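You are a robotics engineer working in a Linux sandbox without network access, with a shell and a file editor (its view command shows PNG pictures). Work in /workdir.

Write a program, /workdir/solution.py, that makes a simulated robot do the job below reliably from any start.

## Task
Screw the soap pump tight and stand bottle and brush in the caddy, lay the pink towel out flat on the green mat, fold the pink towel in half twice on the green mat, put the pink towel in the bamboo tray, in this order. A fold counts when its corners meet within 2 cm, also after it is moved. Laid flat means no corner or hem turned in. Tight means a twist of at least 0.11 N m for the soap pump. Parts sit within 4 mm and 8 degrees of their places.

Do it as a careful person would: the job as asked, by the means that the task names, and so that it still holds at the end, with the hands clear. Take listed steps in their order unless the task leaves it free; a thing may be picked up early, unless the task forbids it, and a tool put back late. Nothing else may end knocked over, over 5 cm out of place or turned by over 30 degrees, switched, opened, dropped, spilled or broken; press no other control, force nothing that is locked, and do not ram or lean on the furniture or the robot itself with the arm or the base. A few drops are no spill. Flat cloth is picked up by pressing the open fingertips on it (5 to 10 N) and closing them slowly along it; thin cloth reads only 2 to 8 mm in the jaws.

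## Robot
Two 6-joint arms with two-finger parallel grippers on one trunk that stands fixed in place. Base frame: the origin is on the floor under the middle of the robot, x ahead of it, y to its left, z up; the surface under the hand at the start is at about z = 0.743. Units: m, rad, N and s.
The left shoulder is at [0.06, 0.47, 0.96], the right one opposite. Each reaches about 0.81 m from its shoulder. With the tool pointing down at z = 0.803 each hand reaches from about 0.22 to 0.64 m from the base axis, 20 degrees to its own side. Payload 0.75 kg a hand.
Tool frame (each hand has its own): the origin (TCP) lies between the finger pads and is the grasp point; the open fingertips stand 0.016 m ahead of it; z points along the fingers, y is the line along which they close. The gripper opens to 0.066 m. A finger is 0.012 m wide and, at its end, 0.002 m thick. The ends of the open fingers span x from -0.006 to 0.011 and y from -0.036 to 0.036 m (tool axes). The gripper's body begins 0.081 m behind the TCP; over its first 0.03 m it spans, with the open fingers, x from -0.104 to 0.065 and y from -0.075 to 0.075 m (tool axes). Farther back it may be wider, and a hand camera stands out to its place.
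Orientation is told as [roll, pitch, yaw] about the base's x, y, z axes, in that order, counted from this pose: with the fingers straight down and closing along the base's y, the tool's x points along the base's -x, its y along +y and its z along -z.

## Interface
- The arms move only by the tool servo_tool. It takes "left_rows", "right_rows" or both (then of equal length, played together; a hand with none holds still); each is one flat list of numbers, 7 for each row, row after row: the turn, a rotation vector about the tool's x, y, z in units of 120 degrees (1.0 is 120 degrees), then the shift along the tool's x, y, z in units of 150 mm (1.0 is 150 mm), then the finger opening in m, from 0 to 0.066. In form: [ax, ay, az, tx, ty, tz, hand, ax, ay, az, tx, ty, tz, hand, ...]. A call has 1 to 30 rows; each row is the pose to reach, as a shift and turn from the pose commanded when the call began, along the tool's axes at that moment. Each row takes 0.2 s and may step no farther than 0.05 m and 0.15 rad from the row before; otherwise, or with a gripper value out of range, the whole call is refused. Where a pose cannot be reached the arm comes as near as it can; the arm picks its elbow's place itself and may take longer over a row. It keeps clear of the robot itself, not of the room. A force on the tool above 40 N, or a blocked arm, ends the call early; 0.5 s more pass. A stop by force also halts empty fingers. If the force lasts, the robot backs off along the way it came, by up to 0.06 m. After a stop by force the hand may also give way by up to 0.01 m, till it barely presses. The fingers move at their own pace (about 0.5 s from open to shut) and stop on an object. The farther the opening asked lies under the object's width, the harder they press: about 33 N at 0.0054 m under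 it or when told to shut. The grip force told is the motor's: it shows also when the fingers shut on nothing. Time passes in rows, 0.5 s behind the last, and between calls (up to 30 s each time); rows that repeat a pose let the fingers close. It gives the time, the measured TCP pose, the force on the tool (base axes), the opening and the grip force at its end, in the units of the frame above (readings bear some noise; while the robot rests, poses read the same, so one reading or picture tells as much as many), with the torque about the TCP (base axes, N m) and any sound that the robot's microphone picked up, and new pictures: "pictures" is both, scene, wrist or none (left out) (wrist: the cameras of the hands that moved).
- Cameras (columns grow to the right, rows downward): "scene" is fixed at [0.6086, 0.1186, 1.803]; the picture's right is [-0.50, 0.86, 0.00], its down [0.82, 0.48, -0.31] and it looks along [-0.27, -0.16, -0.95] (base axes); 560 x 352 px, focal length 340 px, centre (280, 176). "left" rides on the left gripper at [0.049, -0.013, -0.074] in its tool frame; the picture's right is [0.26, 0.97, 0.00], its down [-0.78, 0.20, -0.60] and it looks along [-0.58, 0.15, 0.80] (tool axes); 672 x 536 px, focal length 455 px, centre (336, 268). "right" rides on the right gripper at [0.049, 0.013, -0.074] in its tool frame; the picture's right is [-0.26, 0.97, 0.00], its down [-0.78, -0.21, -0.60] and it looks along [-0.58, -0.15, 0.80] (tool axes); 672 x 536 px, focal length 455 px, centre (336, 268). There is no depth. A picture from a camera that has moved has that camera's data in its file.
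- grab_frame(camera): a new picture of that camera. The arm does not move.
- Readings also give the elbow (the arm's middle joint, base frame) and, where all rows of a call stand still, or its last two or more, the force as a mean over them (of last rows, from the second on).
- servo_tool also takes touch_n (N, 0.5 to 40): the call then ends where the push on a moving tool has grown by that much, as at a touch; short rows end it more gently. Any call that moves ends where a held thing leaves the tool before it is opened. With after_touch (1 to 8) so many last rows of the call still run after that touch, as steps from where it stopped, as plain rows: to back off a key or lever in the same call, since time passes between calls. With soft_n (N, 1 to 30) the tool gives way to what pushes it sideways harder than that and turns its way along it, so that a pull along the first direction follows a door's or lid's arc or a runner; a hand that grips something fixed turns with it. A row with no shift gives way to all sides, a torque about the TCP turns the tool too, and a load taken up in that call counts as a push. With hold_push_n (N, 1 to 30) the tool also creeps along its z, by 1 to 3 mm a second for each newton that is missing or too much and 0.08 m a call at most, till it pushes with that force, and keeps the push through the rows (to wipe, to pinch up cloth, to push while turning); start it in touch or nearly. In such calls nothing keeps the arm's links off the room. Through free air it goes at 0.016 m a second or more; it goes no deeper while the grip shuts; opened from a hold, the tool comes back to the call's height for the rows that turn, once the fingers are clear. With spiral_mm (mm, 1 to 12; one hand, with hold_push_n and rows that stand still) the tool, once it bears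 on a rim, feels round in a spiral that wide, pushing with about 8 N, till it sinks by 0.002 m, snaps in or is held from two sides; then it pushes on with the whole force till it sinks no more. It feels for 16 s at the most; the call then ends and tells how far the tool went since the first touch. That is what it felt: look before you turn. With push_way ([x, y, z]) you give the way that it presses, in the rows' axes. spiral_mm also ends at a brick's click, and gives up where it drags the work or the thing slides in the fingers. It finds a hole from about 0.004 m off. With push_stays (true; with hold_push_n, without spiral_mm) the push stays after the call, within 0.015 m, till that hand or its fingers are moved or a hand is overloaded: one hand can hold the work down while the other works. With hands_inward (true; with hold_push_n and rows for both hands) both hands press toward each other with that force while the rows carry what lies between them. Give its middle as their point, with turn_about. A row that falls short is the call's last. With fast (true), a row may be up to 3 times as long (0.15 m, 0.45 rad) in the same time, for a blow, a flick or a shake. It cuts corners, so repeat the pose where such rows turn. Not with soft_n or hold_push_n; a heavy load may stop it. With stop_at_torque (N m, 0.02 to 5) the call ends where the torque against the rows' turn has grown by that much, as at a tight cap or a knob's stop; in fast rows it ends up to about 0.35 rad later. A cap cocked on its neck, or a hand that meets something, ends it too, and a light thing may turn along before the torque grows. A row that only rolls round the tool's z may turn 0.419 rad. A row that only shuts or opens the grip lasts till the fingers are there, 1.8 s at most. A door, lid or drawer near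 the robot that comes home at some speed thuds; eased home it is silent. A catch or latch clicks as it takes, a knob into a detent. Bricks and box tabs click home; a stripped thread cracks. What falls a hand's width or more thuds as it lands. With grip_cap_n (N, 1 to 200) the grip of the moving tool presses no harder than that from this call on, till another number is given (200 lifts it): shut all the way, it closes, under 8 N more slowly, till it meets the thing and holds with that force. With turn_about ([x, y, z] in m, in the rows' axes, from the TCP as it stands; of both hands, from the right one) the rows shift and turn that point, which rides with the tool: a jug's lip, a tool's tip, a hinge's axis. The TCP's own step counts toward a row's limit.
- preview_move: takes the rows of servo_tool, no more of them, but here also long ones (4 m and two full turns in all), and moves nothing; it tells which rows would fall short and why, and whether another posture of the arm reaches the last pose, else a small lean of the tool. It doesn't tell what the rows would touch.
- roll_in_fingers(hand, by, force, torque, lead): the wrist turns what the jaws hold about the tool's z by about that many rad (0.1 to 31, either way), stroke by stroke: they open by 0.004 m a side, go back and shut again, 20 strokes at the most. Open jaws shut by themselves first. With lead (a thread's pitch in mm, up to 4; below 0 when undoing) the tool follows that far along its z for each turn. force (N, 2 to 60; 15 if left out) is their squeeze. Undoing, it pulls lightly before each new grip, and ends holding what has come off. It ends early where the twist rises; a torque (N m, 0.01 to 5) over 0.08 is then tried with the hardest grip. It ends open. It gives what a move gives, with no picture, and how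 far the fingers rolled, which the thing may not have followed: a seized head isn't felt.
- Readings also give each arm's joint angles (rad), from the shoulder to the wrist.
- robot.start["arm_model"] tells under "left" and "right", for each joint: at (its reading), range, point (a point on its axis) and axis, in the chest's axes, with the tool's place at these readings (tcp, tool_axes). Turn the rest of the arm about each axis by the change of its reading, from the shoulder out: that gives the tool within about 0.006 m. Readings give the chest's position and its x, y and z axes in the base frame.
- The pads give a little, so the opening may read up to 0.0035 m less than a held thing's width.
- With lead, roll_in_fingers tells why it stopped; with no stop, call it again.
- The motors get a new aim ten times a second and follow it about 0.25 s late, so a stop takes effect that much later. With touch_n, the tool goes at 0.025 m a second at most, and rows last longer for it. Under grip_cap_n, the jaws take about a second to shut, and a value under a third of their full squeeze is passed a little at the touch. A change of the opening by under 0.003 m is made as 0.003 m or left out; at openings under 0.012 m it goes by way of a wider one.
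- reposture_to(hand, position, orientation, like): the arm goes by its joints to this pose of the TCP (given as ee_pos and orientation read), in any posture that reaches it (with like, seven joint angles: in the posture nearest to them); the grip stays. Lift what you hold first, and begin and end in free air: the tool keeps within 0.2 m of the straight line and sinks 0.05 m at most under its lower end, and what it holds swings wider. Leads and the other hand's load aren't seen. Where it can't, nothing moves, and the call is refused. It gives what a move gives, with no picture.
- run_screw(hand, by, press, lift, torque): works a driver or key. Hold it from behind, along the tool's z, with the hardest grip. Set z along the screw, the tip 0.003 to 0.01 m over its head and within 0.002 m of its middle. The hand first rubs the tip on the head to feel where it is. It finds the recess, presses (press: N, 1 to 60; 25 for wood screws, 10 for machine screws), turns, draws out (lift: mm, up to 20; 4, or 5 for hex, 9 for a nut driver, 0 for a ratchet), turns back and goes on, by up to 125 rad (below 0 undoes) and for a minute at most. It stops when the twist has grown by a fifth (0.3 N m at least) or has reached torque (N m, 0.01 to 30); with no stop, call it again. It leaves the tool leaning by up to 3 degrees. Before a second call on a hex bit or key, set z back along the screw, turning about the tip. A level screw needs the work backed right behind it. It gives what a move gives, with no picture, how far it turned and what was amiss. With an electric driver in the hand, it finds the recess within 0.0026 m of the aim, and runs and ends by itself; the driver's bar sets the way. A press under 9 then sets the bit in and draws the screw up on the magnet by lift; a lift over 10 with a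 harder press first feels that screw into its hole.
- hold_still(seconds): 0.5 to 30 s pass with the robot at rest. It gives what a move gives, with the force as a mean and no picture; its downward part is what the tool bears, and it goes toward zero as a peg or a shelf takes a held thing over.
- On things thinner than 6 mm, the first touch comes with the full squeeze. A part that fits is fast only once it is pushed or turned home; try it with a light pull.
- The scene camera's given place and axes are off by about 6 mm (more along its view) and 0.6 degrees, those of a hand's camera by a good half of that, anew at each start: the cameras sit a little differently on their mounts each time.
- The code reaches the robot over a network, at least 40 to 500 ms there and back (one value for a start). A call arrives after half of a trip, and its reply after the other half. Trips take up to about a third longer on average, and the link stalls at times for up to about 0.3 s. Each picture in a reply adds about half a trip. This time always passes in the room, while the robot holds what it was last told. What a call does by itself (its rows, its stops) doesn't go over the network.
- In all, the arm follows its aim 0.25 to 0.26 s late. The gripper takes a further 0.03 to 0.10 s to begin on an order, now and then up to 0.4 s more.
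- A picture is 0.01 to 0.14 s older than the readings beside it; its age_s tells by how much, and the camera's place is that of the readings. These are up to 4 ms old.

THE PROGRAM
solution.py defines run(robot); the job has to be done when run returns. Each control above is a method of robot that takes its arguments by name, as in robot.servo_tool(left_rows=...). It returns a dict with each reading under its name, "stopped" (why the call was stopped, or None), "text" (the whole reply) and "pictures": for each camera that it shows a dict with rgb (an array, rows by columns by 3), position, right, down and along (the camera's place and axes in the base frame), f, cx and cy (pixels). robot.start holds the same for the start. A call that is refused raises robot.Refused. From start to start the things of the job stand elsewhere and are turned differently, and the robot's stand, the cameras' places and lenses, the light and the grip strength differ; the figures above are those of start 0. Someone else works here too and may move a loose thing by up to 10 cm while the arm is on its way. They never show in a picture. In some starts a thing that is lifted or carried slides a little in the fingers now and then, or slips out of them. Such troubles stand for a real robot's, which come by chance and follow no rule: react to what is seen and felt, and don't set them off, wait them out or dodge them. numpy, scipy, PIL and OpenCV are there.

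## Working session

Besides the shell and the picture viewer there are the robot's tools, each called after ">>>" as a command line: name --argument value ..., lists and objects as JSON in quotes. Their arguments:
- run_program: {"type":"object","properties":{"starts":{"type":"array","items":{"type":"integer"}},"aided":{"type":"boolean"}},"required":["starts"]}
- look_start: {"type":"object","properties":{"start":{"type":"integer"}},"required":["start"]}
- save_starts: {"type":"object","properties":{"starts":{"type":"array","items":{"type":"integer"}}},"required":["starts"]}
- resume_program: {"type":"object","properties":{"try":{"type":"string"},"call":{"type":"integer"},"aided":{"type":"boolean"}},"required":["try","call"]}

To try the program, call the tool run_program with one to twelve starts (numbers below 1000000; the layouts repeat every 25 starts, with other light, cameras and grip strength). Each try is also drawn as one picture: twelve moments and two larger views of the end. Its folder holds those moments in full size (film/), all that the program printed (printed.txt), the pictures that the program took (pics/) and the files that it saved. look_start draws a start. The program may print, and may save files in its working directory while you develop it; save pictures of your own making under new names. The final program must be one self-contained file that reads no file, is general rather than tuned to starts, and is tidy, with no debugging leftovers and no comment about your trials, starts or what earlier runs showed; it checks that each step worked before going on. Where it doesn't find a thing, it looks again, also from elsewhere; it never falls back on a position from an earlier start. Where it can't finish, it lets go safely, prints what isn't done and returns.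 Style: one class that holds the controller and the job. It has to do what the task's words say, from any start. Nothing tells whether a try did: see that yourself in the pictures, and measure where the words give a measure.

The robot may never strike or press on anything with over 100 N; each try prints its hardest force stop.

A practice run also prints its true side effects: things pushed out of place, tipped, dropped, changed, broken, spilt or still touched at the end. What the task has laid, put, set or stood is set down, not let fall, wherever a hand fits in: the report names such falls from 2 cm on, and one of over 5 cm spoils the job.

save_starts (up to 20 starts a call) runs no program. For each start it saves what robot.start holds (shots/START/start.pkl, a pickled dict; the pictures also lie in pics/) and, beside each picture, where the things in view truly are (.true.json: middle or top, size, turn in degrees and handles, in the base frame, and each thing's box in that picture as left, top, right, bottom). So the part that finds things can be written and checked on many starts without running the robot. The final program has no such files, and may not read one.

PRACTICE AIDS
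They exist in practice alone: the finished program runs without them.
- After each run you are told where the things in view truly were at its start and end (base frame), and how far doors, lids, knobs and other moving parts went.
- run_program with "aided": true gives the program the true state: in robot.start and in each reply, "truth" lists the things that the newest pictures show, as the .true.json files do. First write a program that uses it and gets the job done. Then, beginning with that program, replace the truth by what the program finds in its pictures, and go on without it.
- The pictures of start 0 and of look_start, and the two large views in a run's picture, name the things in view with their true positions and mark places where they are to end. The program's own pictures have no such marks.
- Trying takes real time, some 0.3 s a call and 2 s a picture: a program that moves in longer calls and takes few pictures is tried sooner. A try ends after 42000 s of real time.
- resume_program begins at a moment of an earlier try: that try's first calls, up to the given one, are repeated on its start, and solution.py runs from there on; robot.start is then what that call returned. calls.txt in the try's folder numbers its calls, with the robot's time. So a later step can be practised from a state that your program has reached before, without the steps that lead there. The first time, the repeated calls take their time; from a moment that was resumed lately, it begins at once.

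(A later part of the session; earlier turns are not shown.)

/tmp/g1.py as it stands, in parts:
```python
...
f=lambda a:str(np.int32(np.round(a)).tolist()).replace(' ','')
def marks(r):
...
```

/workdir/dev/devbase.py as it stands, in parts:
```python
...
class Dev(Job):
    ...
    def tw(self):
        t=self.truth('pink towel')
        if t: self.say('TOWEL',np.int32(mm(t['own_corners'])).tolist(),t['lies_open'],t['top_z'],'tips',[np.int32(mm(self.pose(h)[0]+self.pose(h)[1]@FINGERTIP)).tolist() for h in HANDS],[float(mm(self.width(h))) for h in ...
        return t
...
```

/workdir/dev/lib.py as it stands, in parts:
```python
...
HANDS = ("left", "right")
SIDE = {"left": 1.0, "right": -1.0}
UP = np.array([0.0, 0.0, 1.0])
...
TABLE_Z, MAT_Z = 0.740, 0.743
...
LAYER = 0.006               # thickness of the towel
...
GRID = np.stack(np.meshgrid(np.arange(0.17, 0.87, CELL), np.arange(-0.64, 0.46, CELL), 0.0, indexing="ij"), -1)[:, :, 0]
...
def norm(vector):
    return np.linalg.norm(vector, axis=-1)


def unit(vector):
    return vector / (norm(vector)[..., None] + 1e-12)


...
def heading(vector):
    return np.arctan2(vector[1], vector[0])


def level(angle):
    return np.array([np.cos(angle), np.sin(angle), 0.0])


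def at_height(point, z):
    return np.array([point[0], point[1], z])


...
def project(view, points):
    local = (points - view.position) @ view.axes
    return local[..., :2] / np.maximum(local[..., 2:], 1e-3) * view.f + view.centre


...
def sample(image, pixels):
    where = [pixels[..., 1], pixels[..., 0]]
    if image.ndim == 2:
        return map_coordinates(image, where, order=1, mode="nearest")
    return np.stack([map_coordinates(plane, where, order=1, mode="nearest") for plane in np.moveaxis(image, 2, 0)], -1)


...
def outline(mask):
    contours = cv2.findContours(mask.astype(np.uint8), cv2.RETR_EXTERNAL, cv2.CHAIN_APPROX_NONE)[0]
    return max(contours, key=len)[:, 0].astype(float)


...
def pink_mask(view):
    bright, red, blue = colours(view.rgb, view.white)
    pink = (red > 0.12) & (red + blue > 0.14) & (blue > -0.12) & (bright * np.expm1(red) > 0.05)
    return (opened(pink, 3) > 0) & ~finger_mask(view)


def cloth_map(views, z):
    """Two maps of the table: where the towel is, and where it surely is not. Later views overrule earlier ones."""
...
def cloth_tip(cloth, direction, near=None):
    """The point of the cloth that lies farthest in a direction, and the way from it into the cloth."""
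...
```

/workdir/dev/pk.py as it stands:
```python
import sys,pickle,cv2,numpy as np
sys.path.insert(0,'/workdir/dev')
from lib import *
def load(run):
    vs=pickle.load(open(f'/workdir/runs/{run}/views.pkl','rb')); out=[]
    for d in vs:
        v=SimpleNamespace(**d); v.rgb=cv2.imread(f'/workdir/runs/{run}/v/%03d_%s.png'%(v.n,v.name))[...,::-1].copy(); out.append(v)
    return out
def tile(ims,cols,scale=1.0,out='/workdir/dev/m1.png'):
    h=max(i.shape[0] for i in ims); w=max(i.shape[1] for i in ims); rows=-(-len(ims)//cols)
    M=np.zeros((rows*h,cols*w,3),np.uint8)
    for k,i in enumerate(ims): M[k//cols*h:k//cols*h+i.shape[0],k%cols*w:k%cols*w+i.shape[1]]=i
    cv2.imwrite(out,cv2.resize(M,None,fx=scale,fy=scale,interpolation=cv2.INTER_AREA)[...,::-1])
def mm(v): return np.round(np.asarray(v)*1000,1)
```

View /workdir/dev/m1.png

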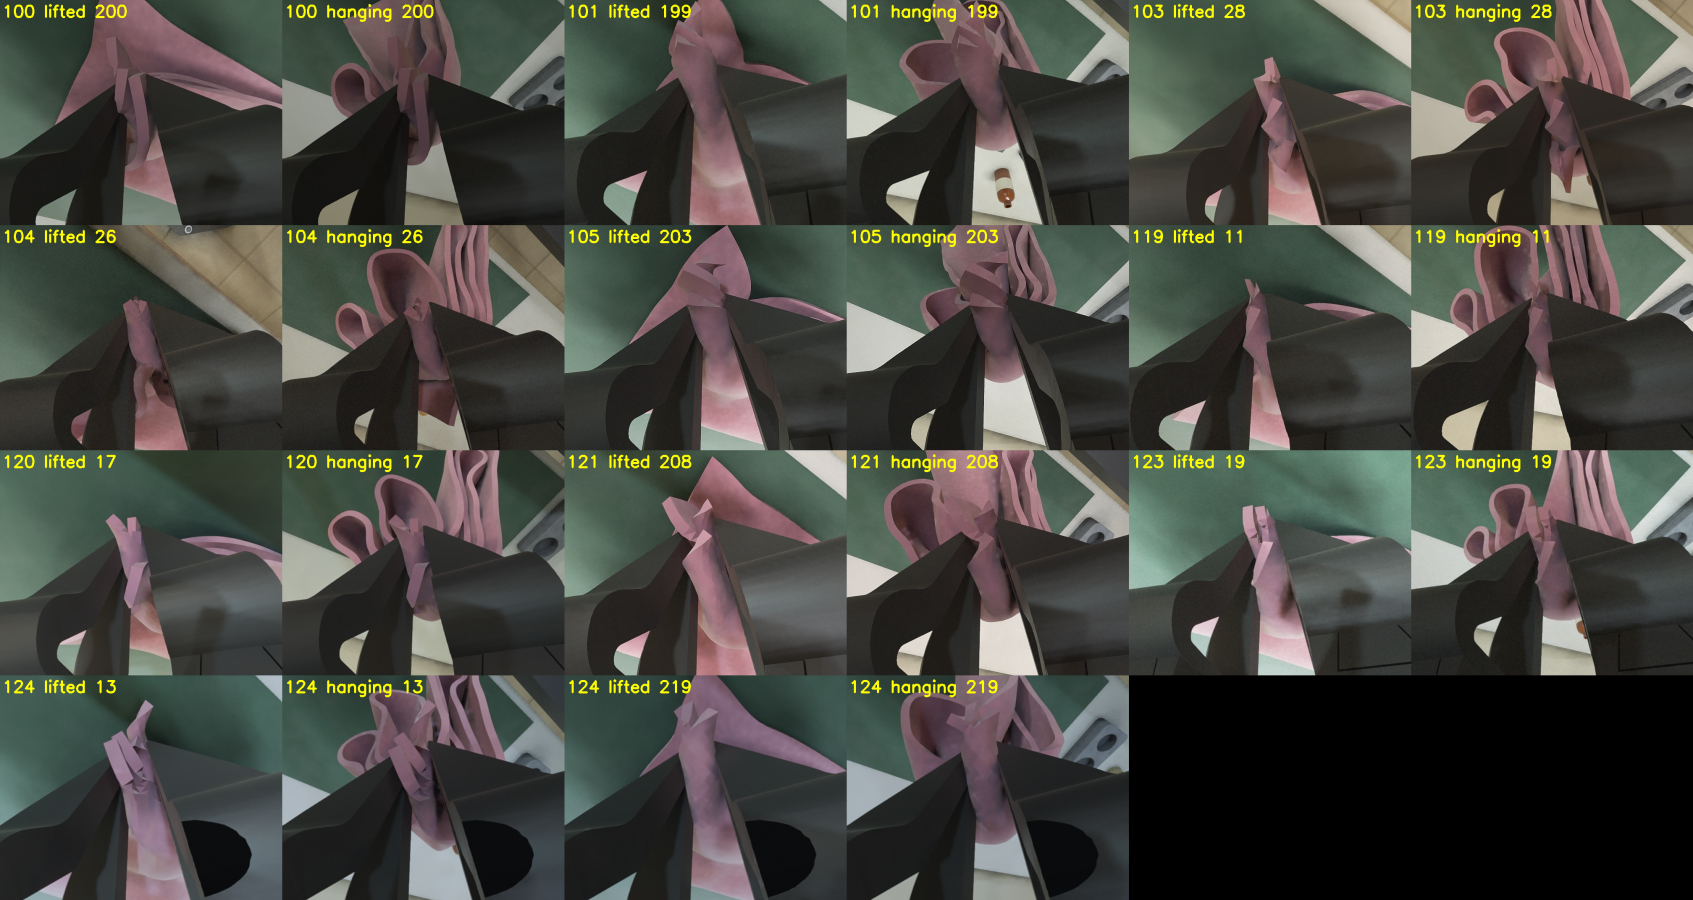

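```bash
cd /workdir/dev; cat > /tmp/h2.py <<'E'
import sys; sys.path.insert(0,'/tmp')
from g1 import *
for run in sys.argv[1:]:
  for r in sorted(glob.glob('/workdir/runs/%s_*'%run)):
    M=marks(r); order=None
    for i,m in enumerate(M):
        if m[0]=='order': order=ast.literal_eval(m[2])
        if m[0]=='before' and order:
            S={}
            for x in M[i:]:
                if x[0] in('before','shut','lifted','hanging','over','moved') and x[0] not in S: S[x[0]]=x
                if x[0] in('moved','RETRY'): break
            if 'moved' not in S or 'shut' not in S: continue
            C=S['moved'][2][order]; D=np.linalg.norm(C[:,None,:2]-C[:,:2],axis=2).max()
            B=S['before'][2][order]; D0=np.linalg.norm(B[:,None,:2]-B[:,:2],axis=2).max(); R=np.array([[0,1,0],[-1,0,0],[0,0,1.]])
            s=''
            for k in('shut','lifted','hanging','over'):
                X=S[k][2][order]; s+=' %s w%.0f %s'%(k[:4],S[k][4]['right'],f(np.linalg.norm(X-S[k][3]['right'],axis=1)))
            o=S['over'][2][order]
            print(r[-12:-9],r[-3:],'%3.0f->%3.0f'%(D0,D),s,'bef',f((B-B[0])[1:,:2]),'over',f(((o-o[0])@R.T)[1:,:2]),'end',f(((C-C[0])@R.T)[1:,:2]))
E
python3 /tmp/h2.py 027 029
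```

```text
027 213  15->  4  shut w8 [21,25,39,40] lift w8 [22,25,39,39] hang w8 [22,24,35,40] over w7 [17,23,32,41] bef [[9,-4],[6,-3],[15,0]] over [[9,-3],[0,4],[14,5]] end [[-1,1],[0,-2],[3,-1]]
027 215  17-> 24  shut w8 [12,20,22,36] lift w8 [11,20,22,36] hang w7 [10,16,20,35] over w6 [11,18,23,44] bef [[-3,-4],[5,-16],[5,-3]] over [[-4,3],[-2,-1],[12,17]] end [[9,-14],[11,-21],[16,-6]]
027 216  23->297  shut w7 [19,11,13,38] lift w7 [19,11,13,39] hang w7 [18,10,13,228] over w5 [18,62,288,218] bef [[7,-1],[15,-7],[-1,9]] over [[64,19],[284,89],[202,101]] end [[63,19],[283,89],[201,101]]
027 216  12-> 17  shut w8 [15,20,27,29] lift w8 [15,19,27,29] hang w8 [13,18,25,27] over w7 [13,14,17,27] bef [[-4,-5],[-6,-10],[-4,0]] over [[0,-2],[0,-8],[3,-2]] end [[3,-9],[-2,-17],[2,-11]]
027 217   6-> 18  shut w37 [23,21,26,33] lift w9 [23,23,32,39] hang w8 [24,22,34,40] over w4 [20,21,39,46] bef [[1,4],[3,0],[3,5]] over [[6,7],[12,13],[22,22]] end [[3,7],[8,5],[16,9]]
027 218  19-> 18  shut w9 [14,13,25,39] lift w7 [13,13,25,39] hang w7 [13,13,25,42] over w7 [18,14,26,43] bef [[9,-3],[4,-7],[18,-5]] over [[7,9],[2,1],[12,11]] end [[13,-1],[10,-10],[17,-7]]
027 220  13-> 20  shut w9 [30,35,36,40] lift w9 [29,34,36,39] hang w9 [28,35,37,40] over w8 [27,34,30,40] bef [[-2,2],[-1,2],[5,12]] over [[-3,2],[8,-1],[12,11]] end [[-14,3],[-12,2],[-12,16]]
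027 221  15->187  shut w7 [8,17,23,33] lift w7 [7,17,24,33] hang w7 [6,16,23,35] over w6 [176,12,17,34] bef [[-11,2],[-6,-7],[-9,8]] over [[-48,-176],[-47,-177],[-42,-166]] end [[-51,-172],[-51,-180],[-49,-169]]
027 222   8-> 12  shut w10 [19,11,29,28] lift w10 [18,12,30,27] hang w10 [18,13,30,28] over w9 [20,15,29,31] bef [[-1,8],[1,3],[-1,8]] over [[4,8],[2,4],[-3,6]] end [[7,6],[2,5],[-5,6]]
027 223  16-> 12  shut w6 [20,19,24,28] lift w6 [19,20,23,27] hang w6 [18,20,24,29] over w5 [10,19,29,37] bef [[-1,1],[7,-13],[4,2]] over [[1,4],[9,8],[11,13]] end [[-8,5],[2,-2],[1,6]]
029 401  13->438  shut w13 [25,15,28,32] lift w12 [24,14,29,34] hang w11 [30,24,320,324] over w5 [27,240,422,396] bef [[-3,13],[3,1],[-2,12]] over [[96,236],[385,208],[364,186]] end [[96,229],[383,212],[359,198]]
029 402  13-> 22  shut w7 [20,29,31,37] lift w7 [19,29,31,39] hang w6 [19,31,32,42] over w5 [13,28,27,51] bef [[-11,4],[-6,-5],[-3,8]] over [[-1,3],[3,0],[21,20]] end [[-12,1],[-3,-3],[9,9]]
029 402  15-> 15  shut w8 [22,17,28,33] lift w8 [21,17,28,34] hang w7 [20,18,27,34] over w6 [13,14,21,35] bef [[0,4],[2,-6],[-5,7]] over [[3,4],[1,-4],[2,5]] end [[2,3],[6,-11],[-4,-1]]
029 405  14->363  shut w10 [16,20,43,40] lift w10 [15,21,47,43] hang w9 [17,20,227,220] over w4 [20,156,379,356] bef [[1,0],[9,-10],[3,3]] over [[154,74],[387,65],[363,66]] end [[120,100],[352,90],[328,91]]
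029 407  13-> 22  shut w7 [14,19,28,44] lift w7 [13,19,29,45] hang w7 [12,19,28,46] over w6 [16,25,32,55] bef [[-11,7],[-2,3],[1,12]] over [[-10,-3],[-1,0],[18,21]] end [[-12,-6],[-2,-13],[9,2]]
029 408  15->204  shut w7 [14,20,29,30] lift w6 [14,20,29,32] hang w6 [13,19,29,35] over w5 [14,19,30,193] bef [[-8,9],[2,0],[1,15]] over [[-1,2],[6,4],[16,198]] end [[-5,-1],[3,-3],[10,201]]
029 411  10-> 10  shut w12 [22,24,37,35] lift w12 [22,25,37,35] hang w12 [20,24,36,35] over w10 [25,29,38,42] bef [[0,5],[-1,2],[-2,10]] over [[8,0],[2,7],[10,15]] end [[5,-2],[6,-8],[9,1]]
```

```bash
cd /workdir/dev; for r in ../runs/029_*; do grep -HE "\] (probe|TRAY|sideview|gap tray|reach)" $r/log.txt | sed 's/.*runs.0\(..\)_start\(...\).log.txt/\2/; s/, /,/g' | cut -c1-260; done; grep -E "\] (sheet|reach|gap tray)" ../runs/027_start221/log.txt | tail -3
```

```text
401:[714.5] gap tray 148 [[436.5,-435.5,764.0],[443.9,-435.5,764.0],[466.8,-468.6,764.0],[7.4,0.0],7.4]
401:[720.2] sideview 150
401:[726.2] sideview 151
401:[745.9] probe corner [[414.4,-413.6,746.0],[[28.0,29.2,3.6],[25.0,26.3,4.3],[22.0,24.1,4.9],[19.0,20.4,3.7],[16.0,17.6,4.7],[13.0,15.4,4.7],[10.0,13.0,6.8],[7.0,10.8,9.6],[4.0,9.7,13.1],[1.0,9.0,18.5],[-2.0,8.4,23.8]]]
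401:[760.2] probe edge [[413.9,-325.6,746.0],[[28.0,25.8,3.9],[25.0,23.5,3.7],[22.0,20.1,3.8],[19.0,16.8,3.9],[16.0,14.0,4.9],[13.0,10.6,4.8],[10.0,8.7,4.0],[7.0,5.4,4.4],[4.0,1.7,4.5],[1.0,1.4,12.8],[-2.0,1.3,17.8],[-5.0,1.5,25.9],[-8.0,1.4,32.6]]]
401:[775.2] probe middle [[286.1,-356.2,746.0],[[28.0,25.3,5.2],[25.0,22.1,4.7],[22.0,19.0,3.3],[19.0,17.1,4.7],[16.0,14.3,4.6],[13.0,11.5,6.5],[10.0,7.6,5.2],[7.0,5.1,7.2],[4.0,3.8,19.8],[1.0,3.6,27.9],[-2.0,3.3,37.5],[-5.0,3.8,8.3],[-8.0,4.1,16.6]]]
401:[780.7] probe floor [[496.7,-394.9,746.0],[[10.0,17.7,14.2],[7.0,17.5,19.2]]]
401:[786.1] reach [128.6 347.8]
401:[786.1] TRAY 437.4 [[0,0,0],[-225,97,3],[-213,382,8],[-200,358,28]]
402:[619.0] gap tray 115 [[457.8,-439.0,764.0],[465.6,-456.8,764.0],[478.4,-470.0,764.0],[7.7,17.8],19.4]
402:[625.6] sideview 117
402:[632.3] sideview 118
402:[653.8] probe corner [[435.7,-417.1,746.0],[[28.0,28.2,5.0],[25.0,24.7,4.0],[22.0,22.7,5.1],[19.0,20.7,6.1],[16.0,18.1,6.5],[13.0,16.4,8.5],[10.0,14.8,7.9],[7.0,13.8,11.4],[4.0,12.0,17.9],[1.0,12.0,20.3]]]
402:[669.9] probe edge [[435.4,-329.1,746.0],[[28.0,26.1,3.0],[25.0,24.0,4.0],[22.0,20.8,3.3],[19.0,17.3,3.9],[16.0,15.1,4.8],[13.0,11.7,4.1],[10.0,8.5,5.2],[7.0,6.9,7.8],[4.0,6.4,9.3],[1.0,5.9,14.9],[-2.0,5.3,20.9],[-5.0,5.3,23.8]]]
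402:[685.5] probe middle [[307.5,-359.6,746.0],[[28.0,27.9,4.8],[25.0,25.0,5.1],[22.0,21.1,5.3],[19.0,19.4,5.5],[16.0,16.2,6.1],[13.0,13.3,8.4],[10.0,11.4,12.3],[7.0,10.3,18.1],[4.0,9.6,25.9],[1.0,9.1,35.0],[-2.0,9.9,10.9]]]
402:[688.2] TRAY 20.2 [[0,0,0],[0,-11,10],[6,-1,20],[-3,9,27]]
402:[1111.3] gap tray 202 [[467.3,-448.4,763.8],[480.2,-450.4,763.8],[479.8,-458.7,763.8],[12.9,2.1],13.0]
402:[1117.9] sideview 204
402:[1124.8] sideview 205
402:[1146.4] probe corner [[445.2,-426.6,745.8],[[28.0,27.9,5.0],[25.0,24.3,4.6],[22.0,20.9,2.5],[19.0,19.6,5.4],[16.0,17.1,4.9],[13.0,14.4,7.5],[10.0,12.5,11.4],[7.0,11.6,15.6],[4.0,10.7,20.3],[1.0,10.4,24.6]]]
402:[1161.1] probe edge [[444.6,-338.6,745.8],[[28.0,25.6,3.6],[25.0,24.0,4.8],[22.0,22.2,4.0],[19.0,18.7,4.8],[16.0,16.3,4.4],[13.0,13.8,5.9],[10.0,11.9,7.5],[7.0,10.8,12.6],[4.0,10.1,16.3],[1.0,10.0,20.0],[-2.0,9.7,24.2]]]
402:[1176.6] probe middle [[316.8,-369.3,745.8],[[28.0,27.0,5.7],[25.0,23.4,4.5],[22.0,20.8,6.4],[19.0,17.9,6.0],[16.0,15.0,7.5],[13.0,13.1,9.9],[10.0,11.3,16.7],[7.0,10.8,20.9],[4.0,10.0,30.8],[1.0,9.4,37.4],[-2.0,10.6,10.5]]]
402:[1182.1] reach [127.5  92.4]
402:[1182.1] TRAY 17.8 [[0,0,0],[-3,1,6],[12,6,10],[1,-8,15]]
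405:[885.8] gap tray 195 [[467.9,-425.4,764.0],[468.8,-427.5,764.0],[467.4,-468.1,764.0],[1.0,2.0],2.3]
405:[891.0] sideview 197
405:[896.9] sideview 198
405:[917.0] probe corner [[446.5,-402.8,746.0],[[28.0,26.5,3.7],[25.0,24.3,2.9],[22.0,21.9,3.4],[19.0,18.8,4.3],[16.0,15.5,3.1],[13.0,12.9,4.4],[10.0,10.1,3.8],[7.0,7.2,3.9],[4.0,4.6,5.3],[1.0,3.9,10.1],[-2.0,3.4,15.1],[-5.0,3.1,20.6],[-8.0,2.7,25.6]]]
405:[931.3] probe edge [[449.2,-314.8,746.0],[[28.0,25.0,3.4],[25.0,22.5,4.9],[22.0,19.6,2.8],[19.0,15.6,3.2],[16.0,15.6,1.4],[13.0,10.1,4.1],[10.0,9.9,6.3],[7.0,8.9,14.2],[4.0,7.9,16.0],[1.0,6.9,20.2],[-2.0,6.2,21.8],[-5.0,3.8,21.0],[-8.0,2.3,23.8]]]
405:[945.7] probe middle [[320.3,-340.9,746.0],[[28.0,28.4,4.0],[25.0,24.1,5.5],[22.0,21.8,4.4],[19.0,19.4,4.9],[16.0,16.3,6.2],[13.0,13.6,8.5],[10.0,11.8,11.7],[7.0,10.7,17.2],[4.0,10.2,21.6],[1.0,9.7,29.4],[-2.0,9.2,36.8]]]
405:[954.2] probe floor [[493.9,-404.6,746.0],[[10.0,11.3,4.6],[7.0,7.3,3.5],[4.0,5.0,5.3],[1.0,4.8,9.9],[-2.0,4.2,15.0],[-5.0,4.2,17.2]]]
405:[959.6] reach [131.8 350.8]
405:[959.6] TRAY 363.8 [[0,0,0],[-102,123,6],[-92,352,-3],[-93,327,4]]
407:[746.6] gap tray 128 [[440.3,-390.1,764.0],[454.3,-405.7,764.0],[466.3,-420.4,764.0],[14.0,15.6],20.9]
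407:[753.9] sideview 130
407:[761.2] sideview 131
407:[784.0] probe corner [[418.3,-368.2,746.0],[[28.0,27.4,4.6],[25.0,24.7,3.9],[22.0,22.1,4.7],[19.0,20.1,5.8],[16.0,18.3,8.0],[13.0,16.5,9.0],[10.0,15.0,13.2],[7.0,13.6,17.4],[4.0,12.9,23.1],[1.0,12.6,25.4]]]
407:[801.6] probe edge [[418.1,-280.2,746.0],[[28.0,27.1,4.0],[25.0,23.5,3.9],[22.0,21.3,2.6],[19.0,19.2,3.8],[16.0,16.6,3.4],[13.0,12.4,3.3],[10.0,9.2,4.1],[7.0,7.5,7.9],[4.0,6.3,10.7],[1.0,5.8,15.3],[-2.0,5.3,19.8],[-5.0,5.3,22.8]]]
407:[818.9] probe middle [[290.2,-310.4,746.0],[[28.0,27.3,4.8],[25.0,23.9,4.9],[22.0,22.2,4.0],[19.0,19.5,4.9],[16.0,16.6,7.4],[13.0,14.7,8.2],[10.0,12.4,12.2],[7.0,11.0,17.8],[4.0,10.1,26.2],[1.0,9.7,32.8],[-2.0,10.8,10.5]]]
407:[825.5] probe floor [[495.8,-348.2,746.0],[[10.0,16.3,10.3],[7.0,16.1,14.8]]]
407:[828.6] TRAY 25.5 [[0,0,0],[13,-10,3],[25,5,13],[14,10,28]]
408:[635.8] gap tray 150 [[467.3,-448.6,764.0],[468.9,-455.2,764.0],[471.9,-467.5,764.0],[1.5,6.6],6.8]
408:[641.1] sideview 152
408:[646.6] sideview 153
408:[664.5] probe corner [[445.1,-426.8,746.0],[[28.0,26.9,3.9],[25.0,23.2,4.5],[22.0,20.4,3.7],[19.0,18.9,4.3],[16.0,14.5,5.4],[13.0,11.8,6.4],[10.0,10.5,11.0],[7.0,9.7,15.0],[4.0,8.9,19.4],[1.0,8.5,25.9],[-2.0,8.3,28.8]]]
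408:[678.5] probe edge [[444.5,-338.8,746.0],[[28.0,25.9,3.7],[25.0,24.9,2.9],[22.0,22.1,3.0],[19.0,18.4,3.9],[16.0,14.4,4.0],[13.0,12.3,3.3],[10.0,8.4,3.4],[7.0,6.6,3.6],[4.0,3.4,2.9],[1.0,0.5,7.4],[-2.0,0.5,14.0],[-5.0,0.2,17.0],[-8.0,0.3,24.8],[-11.0,0.1,25
408:[690.7] probe middle [[316.7,-369.7,746.0],[[28.0,26.1,5.0],[25.0,23.3,4.6],[22.0,20.0,4.3],[19.0,17.6,5.9],[16.0,14.9,7.3],[13.0,12.2,11.6],[10.0,11.0,16.1],[7.0,9.8,26.5],[4.0,9.5,29.9],[1.0,8.9,37.5],[-2.0,10.2,10.0]]]
408:[695.0] reach [150.9  98.4]
408:[695.0] TRAY 205.3 [[0,0,0],[0,-8,8],[3,1,15],[-202,12,43]]
411:[903.6] gap tray 199 [[448.2,-457.3,764.0],[460.2,-463.2,764.0],[464.1,-468.5,764.0],[12.0,5.8],13.4]
411:[909.3] sideview 201
411:[915.3] sideview 202
411:[932.7] probe corner [[426.6,-434.9,746.0],[[28.0,27.5,3.7],[25.0,24.6,4.6],[22.0,22.0,5.8],[19.0,19.9,8.1],[16.0,17.7,9.8],[13.0,16.2,12.0],[10.0,14.9,15.3],[7.0,13.8,20.9],[4.0,13.4,25.0]]]
411:[945.6] probe edge [[427.9,-346.9,746.0],[[28.0,27.1,4.7],[25.0,24.1,4.2],[22.0,21.1,4.8],[19.0,17.1,4.2],[16.0,14.4,4.1],[13.0,11.4,5.3],[10.0,9.4,6.6],[7.0,7.4,8.9],[4.0,6.7,13.4],[1.0,5.8,18.2],[-2.0,5.5,22.8],[-5.0,4.9,25.1]]]
411:[959.1] probe middle [[299.5,-374.9,746.0],[[28.0,26.9,4.5],[25.0,24.0,4.4],[22.0,20.7,5.4],[19.0,17.7,4.9],[16.0,15.1,6.8],[13.0,13.2,9.3],[10.0,11.1,14.0],[7.0,9.8,20.2],[4.0,9.1,29.0],[1.0,9.8,11.7],[-2.0,9.6,21.8]]]
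411:[968.1] probe floor [[495.6,-401.9,746.0],[[10.0,9.4,3.6],[7.0,7.7,6.3],[4.0,7.3,10.1],[1.0,6.9,15.8],[-2.0,6.7,19.3],[-5.0,6.5,22.8]]]
411:[973.5] reach [115.4  92.4]
411:[973.5] TRAY 14.8 [[0,0,0],[4,4,7],[13,7,10],[3,3,20]]
[590.4] gap tray 119 [[456.7, -455.8, 764.0], [470.6, -456.0, 764.0], [477.7, -467.2, 764.0], [13.9, 0.1], 13.9]
[600.8] sheet [ 351. -384.  743.] [222.2 163.6] area 0.251 [1.94 1.9  1.51 1.74] [np.False_, np.False_] False
[600.8] reach [130.9  91.5]
```

```bash
cd /workdir/dev; cat > /tmp/h3.py <<'E'
import sys,glob; sys.path.insert(0,'/workdir/dev'); sys.path.insert(0,'/tmp')
from pk import *
ims=[]
for r,ns in (('029_start408',(150,152,153)),('029_start402',(202,204,205)),('029_start411',(199,201,202)),('027_start221',(119,))):
    vs=pickle.load(open('/workdir/runs/'+r+'/views.pkl','rb'))
    if len(ns)==1: ns=[v['n'] for v in vs if v['n']>=ns[0] and v['name']=='right'][:3]
    for n in ns:
        im=cv2.imread('/workdir/runs/'+r+'/v/%03d_right.png'%n)[...,::-1].copy(); cv2.putText(im,'%s %d'%(r[-3:],n),(5,40),0,1.3,(255,255,0),3); ims.append(im)
tile(ims,3,.8)
E
python3 /tmp/h3.py
```

```text
(no output)
```

View /workdir/dev/m1.png

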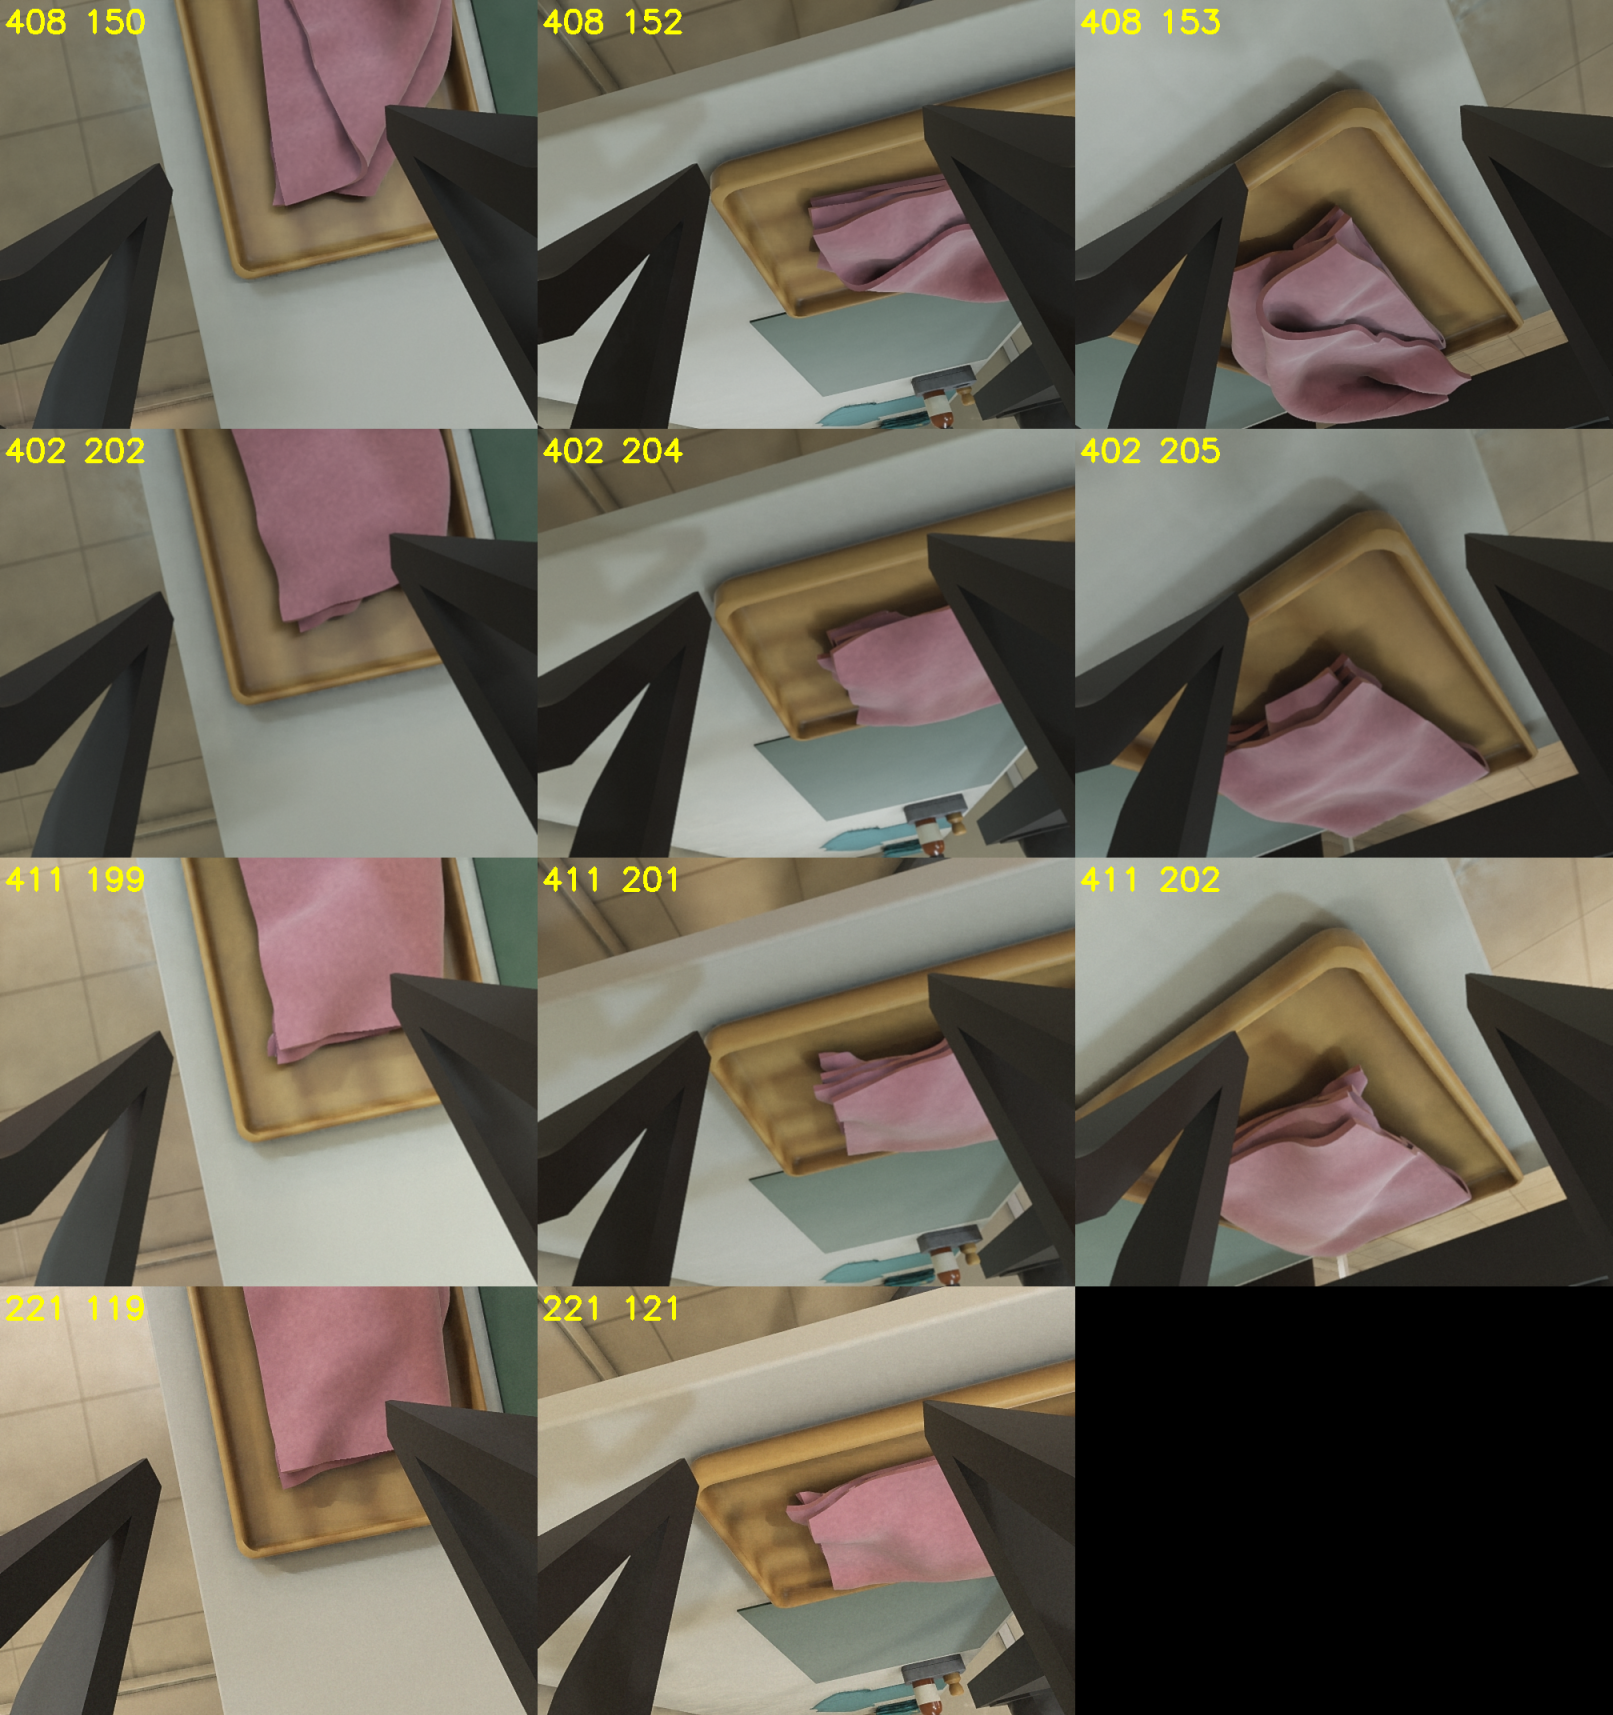

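```bash
cd /workdir/dev; cat > /tmp/h4.py <<'E'
import sys,glob,re; sys.path.insert(0,'/workdir/dev'); sys.path.insert(0,'/tmp')
from pk import *
from g1 import marks,f
ims=[]
for r in sorted(glob.glob('/workdir/runs/029_*')+glob.glob('/workdir/runs/027_*')):
    M=marks(r); vs=pickle.load(open(r+'/views.pkl','rb')); last=-99
    for i,m in enumerate(M):
        if m[0]=='flap' and m[1]>last+40:
            last=m[1]; nx=[x for x in M[i:] if x[0] in('sheet','RETRY')]
            if not nx: continue
            area=float(nx[0][2].split('area ')[1][:5]) if nx[0][0]=='sheet' else -1
            d=[v for v in vs if v['name']=='scene' and v['t']<m[1]-1][-1]; v=SimpleNamespace(**d); v.rgb=cv2.imread(r+'/v/%03d_scene.png'%v.n)[...,::-1].copy()
            C=np.array([t for t in v.truth if t['name']=='pink towel'][0]['own_corners'])
            X,Y=np.meshgrid(np.arange(.58,.2,-.0015),np.arange(.3,-.34,-.0015),indexing='ij'); P=np.stack([X,Y,0*X+.75],-1)
            im=np.clip(sample(v.rgb.astype(np.float32),project(v,P))*1.15,0,255).astype(np.uint8)
            for c in C: cv2.circle(im,(int((.3-c[1])/.0015),int((.58-c[0])/.0015)),3,(255,255,0),-1); cv2.putText(im,'%d'%(c[2]*1000-743),(int((.3-c[1])/.0015),int((.58-c[0])/.0015)),0,.5,(255,255,255),1)
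            cv2.putText(im,'%s %d %s %.2f'%(r[-3:],v.n,m[2].split()[0],area),(5,20),0,.7,(0,0,255),2); ims.append((area,im))
ims.sort(key=lambda a:a[0]); print([a for a,_ in ims]); tile([i for _,i in ims[:20]]+[i for _,i in ims[-4:]],4,1)
E
python3 /tmp/h4.py
```

```text
[-1, 0.448, 0.461, 0.487, 0.489, 0.512, 0.515, 0.555, 0.612, 0.648, 0.675, 0.874, 0.876, 0.881, 0.894, 0.92, 0.928, 0.932, 0.934, 0.94, 0.955, 0.955, 0.956, 0.958, 0.966, 0.969, 0.971, 0.975, 0.978, 0.984, 0.985, 0.987, 0.987, 0.991, 0.992, 0.992, 0.995, 0.996, 0.996, 0.998, 0.999, 1.002, 1.005, 1.005, 1.007, 1.01, 1.012, 1.013]
```

View /workdir/dev/m1.png

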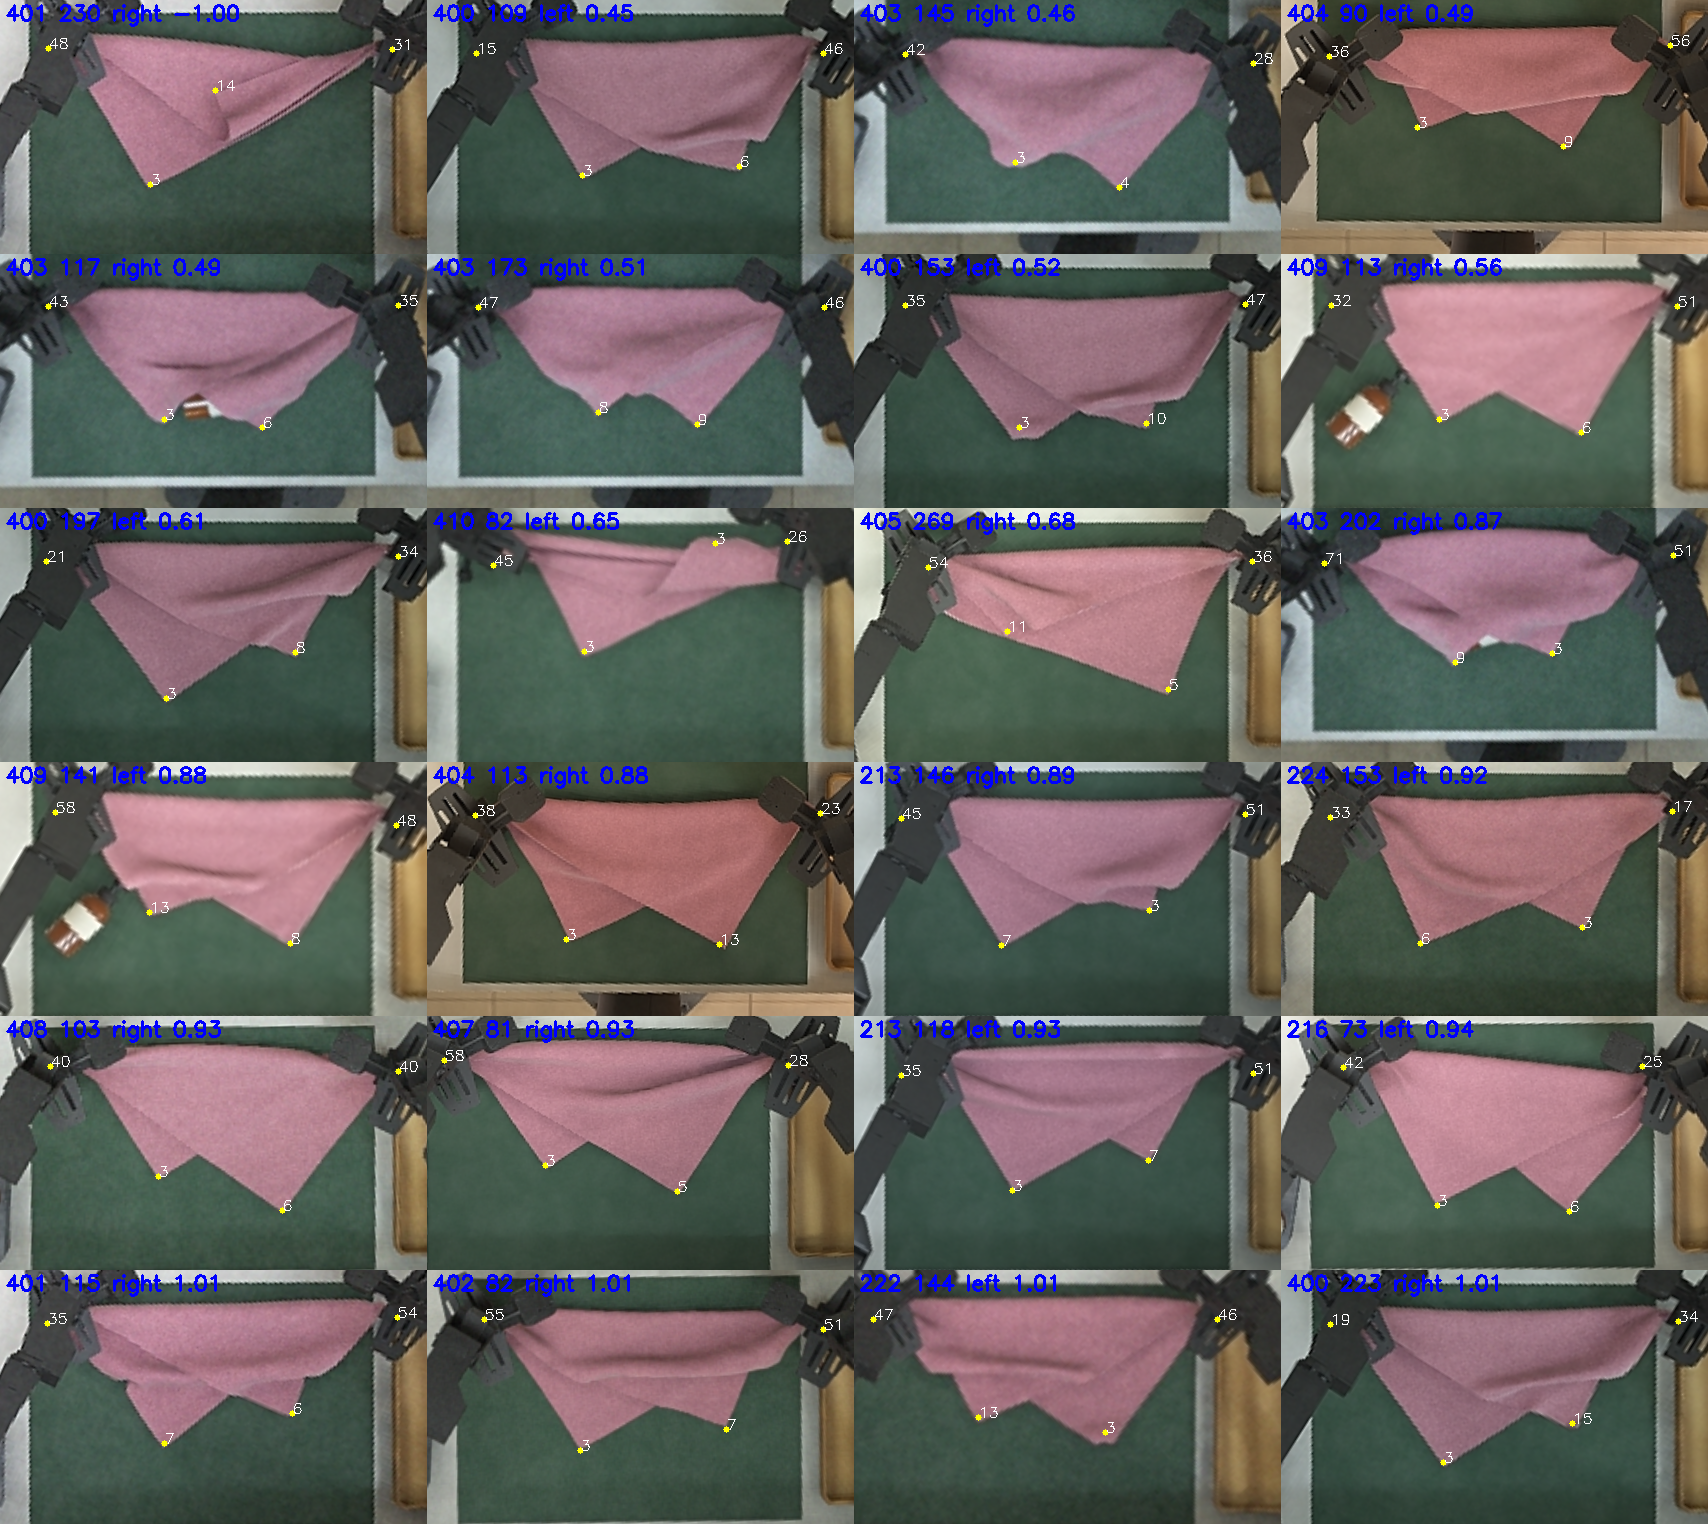

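```bash
cd /workdir/dev; cat > /tmp/h5.py <<'E'
import sys,glob,re; sys.path.insert(0,'/workdir/dev'); sys.path.insert(0,'/tmp')
from pk import *
from g1 import marks,f
D=[]
for r in sorted(sum((glob.glob('/workdir/runs/%s_*'%k) for k in('023','024','025','027','029')),[])):
    M=marks(r); vs=pickle.load(open(r+'/views.pkl','rb')); last=-99
    for i,m in enumerate(M):
        if m[0]=='flap' and m[1]>last+40:
            last=m[1]; nx=[x for x in M[i:] if x[0] in('sheet','RETRY')]
            if not nx or nx[0][0]!='sheet' or r[-3:]=='403': continue
            area=float(nx[0][2].split('area ')[1][:5]); hand=m[2].split()[0]
            if hand not in HANDS: continue
            d=[v for v in vs if v['name']=='scene' and v['t']<m[1]-1][-1]; v=SimpleNamespace(**d); v.rgb=cv2.imread(r+'/v/%03d_scene.png'%v.n)[...,::-1].copy()
            if .62<area<.8: continue
            label=hand if area>=.8 else HANDS[hand=='left']
            Ls=[x for x in M[:i] if x[0]=='length']
            D.append((r[-12:-9]+r[-3:],v,label,area))
pickle.dump(D,open('/tmp/flaps.pkl','wb')); print(len(D),sum(d[2]=='right' for d in D),[ (d[0],d[1].n,d[2]) for d in D if d[3]<.8])
E
python3 /tmp/h5.py
cat > /tmp/h6.py <<'E'
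import sys; sys.path.insert(0,'/workdir/dev')
from pk import *
D=pickle.load(open('/tmp/flaps.pkl','rb'))
def geometry(view,middle):
    cloth = cloth_map([view], MAT_Z + LAYER)[0]
    tips = {hand: cloth_tip(cloth & (SIDE[hand] * (GRID[..., 1] - middle) > 0), level(np.pi - 0.35 * SIDE[hand]))[0] for hand in HANDS}
    rim = GRID[tuple(np.int32(outline(cloth)).T[::-1])]
    span = tips["left"] - tips["right"]
    share, depth = (rim - tips["right"]) @ span / (span @ span), (rim - tips["right"]) @ np.cross(unit(span), UP)
    notch = rim[np.argmax(np.where((share > 0.2) & (share < 0.8) & (depth < 0.11), depth, -1))]
    return tips,notch
def es(view,start,direction,z,far,mode,blur=.6,fan=14,w=.002):
    image = np.log(cv2.GaussianBlur(view.rgb.sum(2, dtype=np.float32), (0, 0), blur) + 10)
    inside = cv2.erode(pink_mask(view).astype(np.uint8), np.ones((5, 5), np.uint8)).astype(np.float32)
    best=0
    for angle in heading(direction) + np.radians(np.arange(-fan, fan+1, 1)):
        pixels = project(view, at_height(start, z) + np.arange(0.015, far, 0.002)[:, None, None] * level(angle)+ np.arange(-4,5)[:, None]*w * level(angle + np.pi / 2))
        weight = sample(inside, pixels).min(1); s=sample(image,pixels)
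        if mode=='old': val=np.ptp(np.diff(s[:,1:-1],axis=1).T@weight/(weight.sum()+3))
        elif mode=='d2': val=np.abs(np.diff(s,2,axis=1).T@weight/(weight.sum()+3)).max()
        elif mode=='d3': val=np.abs(np.diff(s,3,axis=1).T@weight/(weight.sum()+3)).max()
        elif mode=='m2': val=np.abs(np.median(np.diff(s,2,axis=1)*weight[:,None],axis=0)).max()
        elif mode=='m3': val=np.abs(np.median(np.diff(s,3,axis=1)*weight[:,None],axis=0)).max()
        elif mode=='s3': val=np.abs(np.tanh(np.diff(s,3,axis=1)/.01).T@weight/(weight.sum()+3)).max()
        elif mode=='s2': val=np.abs(np.tanh(np.diff(s,2,axis=1)/.01).T@weight/(weight.sum()+3)).max()
        best=max(best,val)
    return best
G=[geometry(v,v.mat[1]-.03) for _,v,_,_ in D]
for far in(.06,.1,.14):
  for mode in('old','d2','d3','m2','m3','s2','s3'):
    R=[]
    for (name,v,label,area),(tips,notch) in zip(D,G):
        e={h:es(v,notch,notch-tips[h],MAT_Z+LAYER,far,mode) for h in HANDS}; R.append(np.log((e[label]+1e-6)/(e[HANDS[label=='left']]+1e-6)))
    R=np.array(R); print(far,mode,(R<0).sum(),(R<.2).sum(),'%.2f'%np.median(R),[D[i][0]+'/%d'%D[i][1].n for i in np.where(R<0)[0]],flush=True)
E
timeout 560 python3 /tmp/h6.py
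```

```text
85 66 [('023107', 34, 'right'), ('025102', 164, 'right'), ('025103', 15, 'right'), ('029400', 109, 'right'), ('029400', 153, 'right'), ('029400', 197, 'right'), ('029404', 90, 'right'), ('029409', 113, 'left')]
0.06 old 7 14 1.32 ['025102/164', '025103/15', '029400/109', '029400/153', '029400/197', '029404/90', '029409/113']
0.06 d2 7 11 1.15 ['025102/164', '029400/109', '029400/153', '029400/197', '029404/90', '029409/113', '029409/141']
0.06 d3 7 10 1.24 ['023100/42', '024113/44', '025102/164', '029400/153', '029404/90', '029409/113', '029409/141']
0.06 m2 5 10 1.20 ['025102/164', '029400/153', '029404/90', '029409/113', '029409/141']
0.06 m3 6 12 1.31 ['025102/164', '029400/153', '029404/90', '029409/113', '029409/141', '029411/91']
0.06 s2 7 16 0.56 ['025102/164', '029400/109', '029400/153', '029402/161', '029404/90', '029409/113', '029409/141']
0.06 s3 9 18 0.43 ['023100/42', '025102/164', '027213/146', '029400/153', '029404/90', '029405/155', '029409/113', '029409/141', '029411/91']
0.1 old 11 13 1.33 ['023107/34', '024115/124', '025102/164', '025103/15', '025122/26', '027213/146', '029400/109', '029400/153', '029400/197', '029404/90', '029409/113']
0.1 d2 9 14 1.23 ['023107/34', '024115/124', '025102/164', '027213/146', '029400/109', '029400/153', '029404/90', '029409/113', '029409/141']
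0.1 d3 10 11 1.31 ['023100/42', '023107/34', '024115/124', '025102/164', '029400/109', '029400/153', '029404/90', '029405/155', '029409/113', '029409/141']
0.1 m2 7 11 1.25 ['025102/164', '025103/15', '027213/146', '029400/109', '029400/153', '029404/90', '029409/113']
0.1 m3 8 11 1.26 ['023100/42', '025102/164', '029400/109', '029400/153', '029404/90', '029405/155', '029409/113', '029409/141']
0.1 s2 11 14 0.67 ['023107/34', '025102/164', '025103/15', '025122/26', '027213/146', '029400/109', '029400/153', '029404/90', '029405/155', '029409/113', '029411/91']
0.1 s3 12 16 0.57 ['023100/42', '023107/34', '024113/44', '024115/124', '025102/164', '029400/109', '029400/153', '029404/90', '029405/155', '029409/113', '029409/141', '029411/91']
0.14 old 12 14 1.24 ['023103/12', '023107/34', '024115/124', '025102/164', '025103/15', '025122/26', '027213/146', '029400/109', '029400/153', '029400/197', '029404/90', '029409/113']
0.14 d2 10 16 1.16 ['023103/12', '023107/34', '024115/124', '025102/164', '025103/15', '029400/109', '029400/153', '029404/90', '029409/113', '029409/141']
0.14 d3 10 12 1.23 ['023100/42', '023107/34', '024115/124', '025102/164', '029400/109', '029400/153', '029404/90', '029405/155', '029409/113', '029409/141']
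0.14 m2 9 12 1.27 ['025102/164', '025103/15', '027213/146', '029400/109', '029400/153', '029404/90', '029405/155', '029409/113', '029409/141']
0.14 m3 9 12 1.24 ['023100/42', '025102/164', '027221/72', '029400/109', '029400/153', '029404/90', '029405/155', '029409/113', '029409/141']
0.14 s2 11 17 0.70 ['023107/34', '024115/124', '025102/164', '025103/15', '027213/146', '029400/109', '029400/153', '029404/90', '029405/155', '029409/113', '029409/141']
0.14 s3 13 25 0.55 ['023100/42', '023107/34', '024113/44', '024115/124', '025102/164', '027224/76', '029400/109', '029400/153', '029404/90', '029405/155', '029409/113', '029409/141', '029411/91']
```

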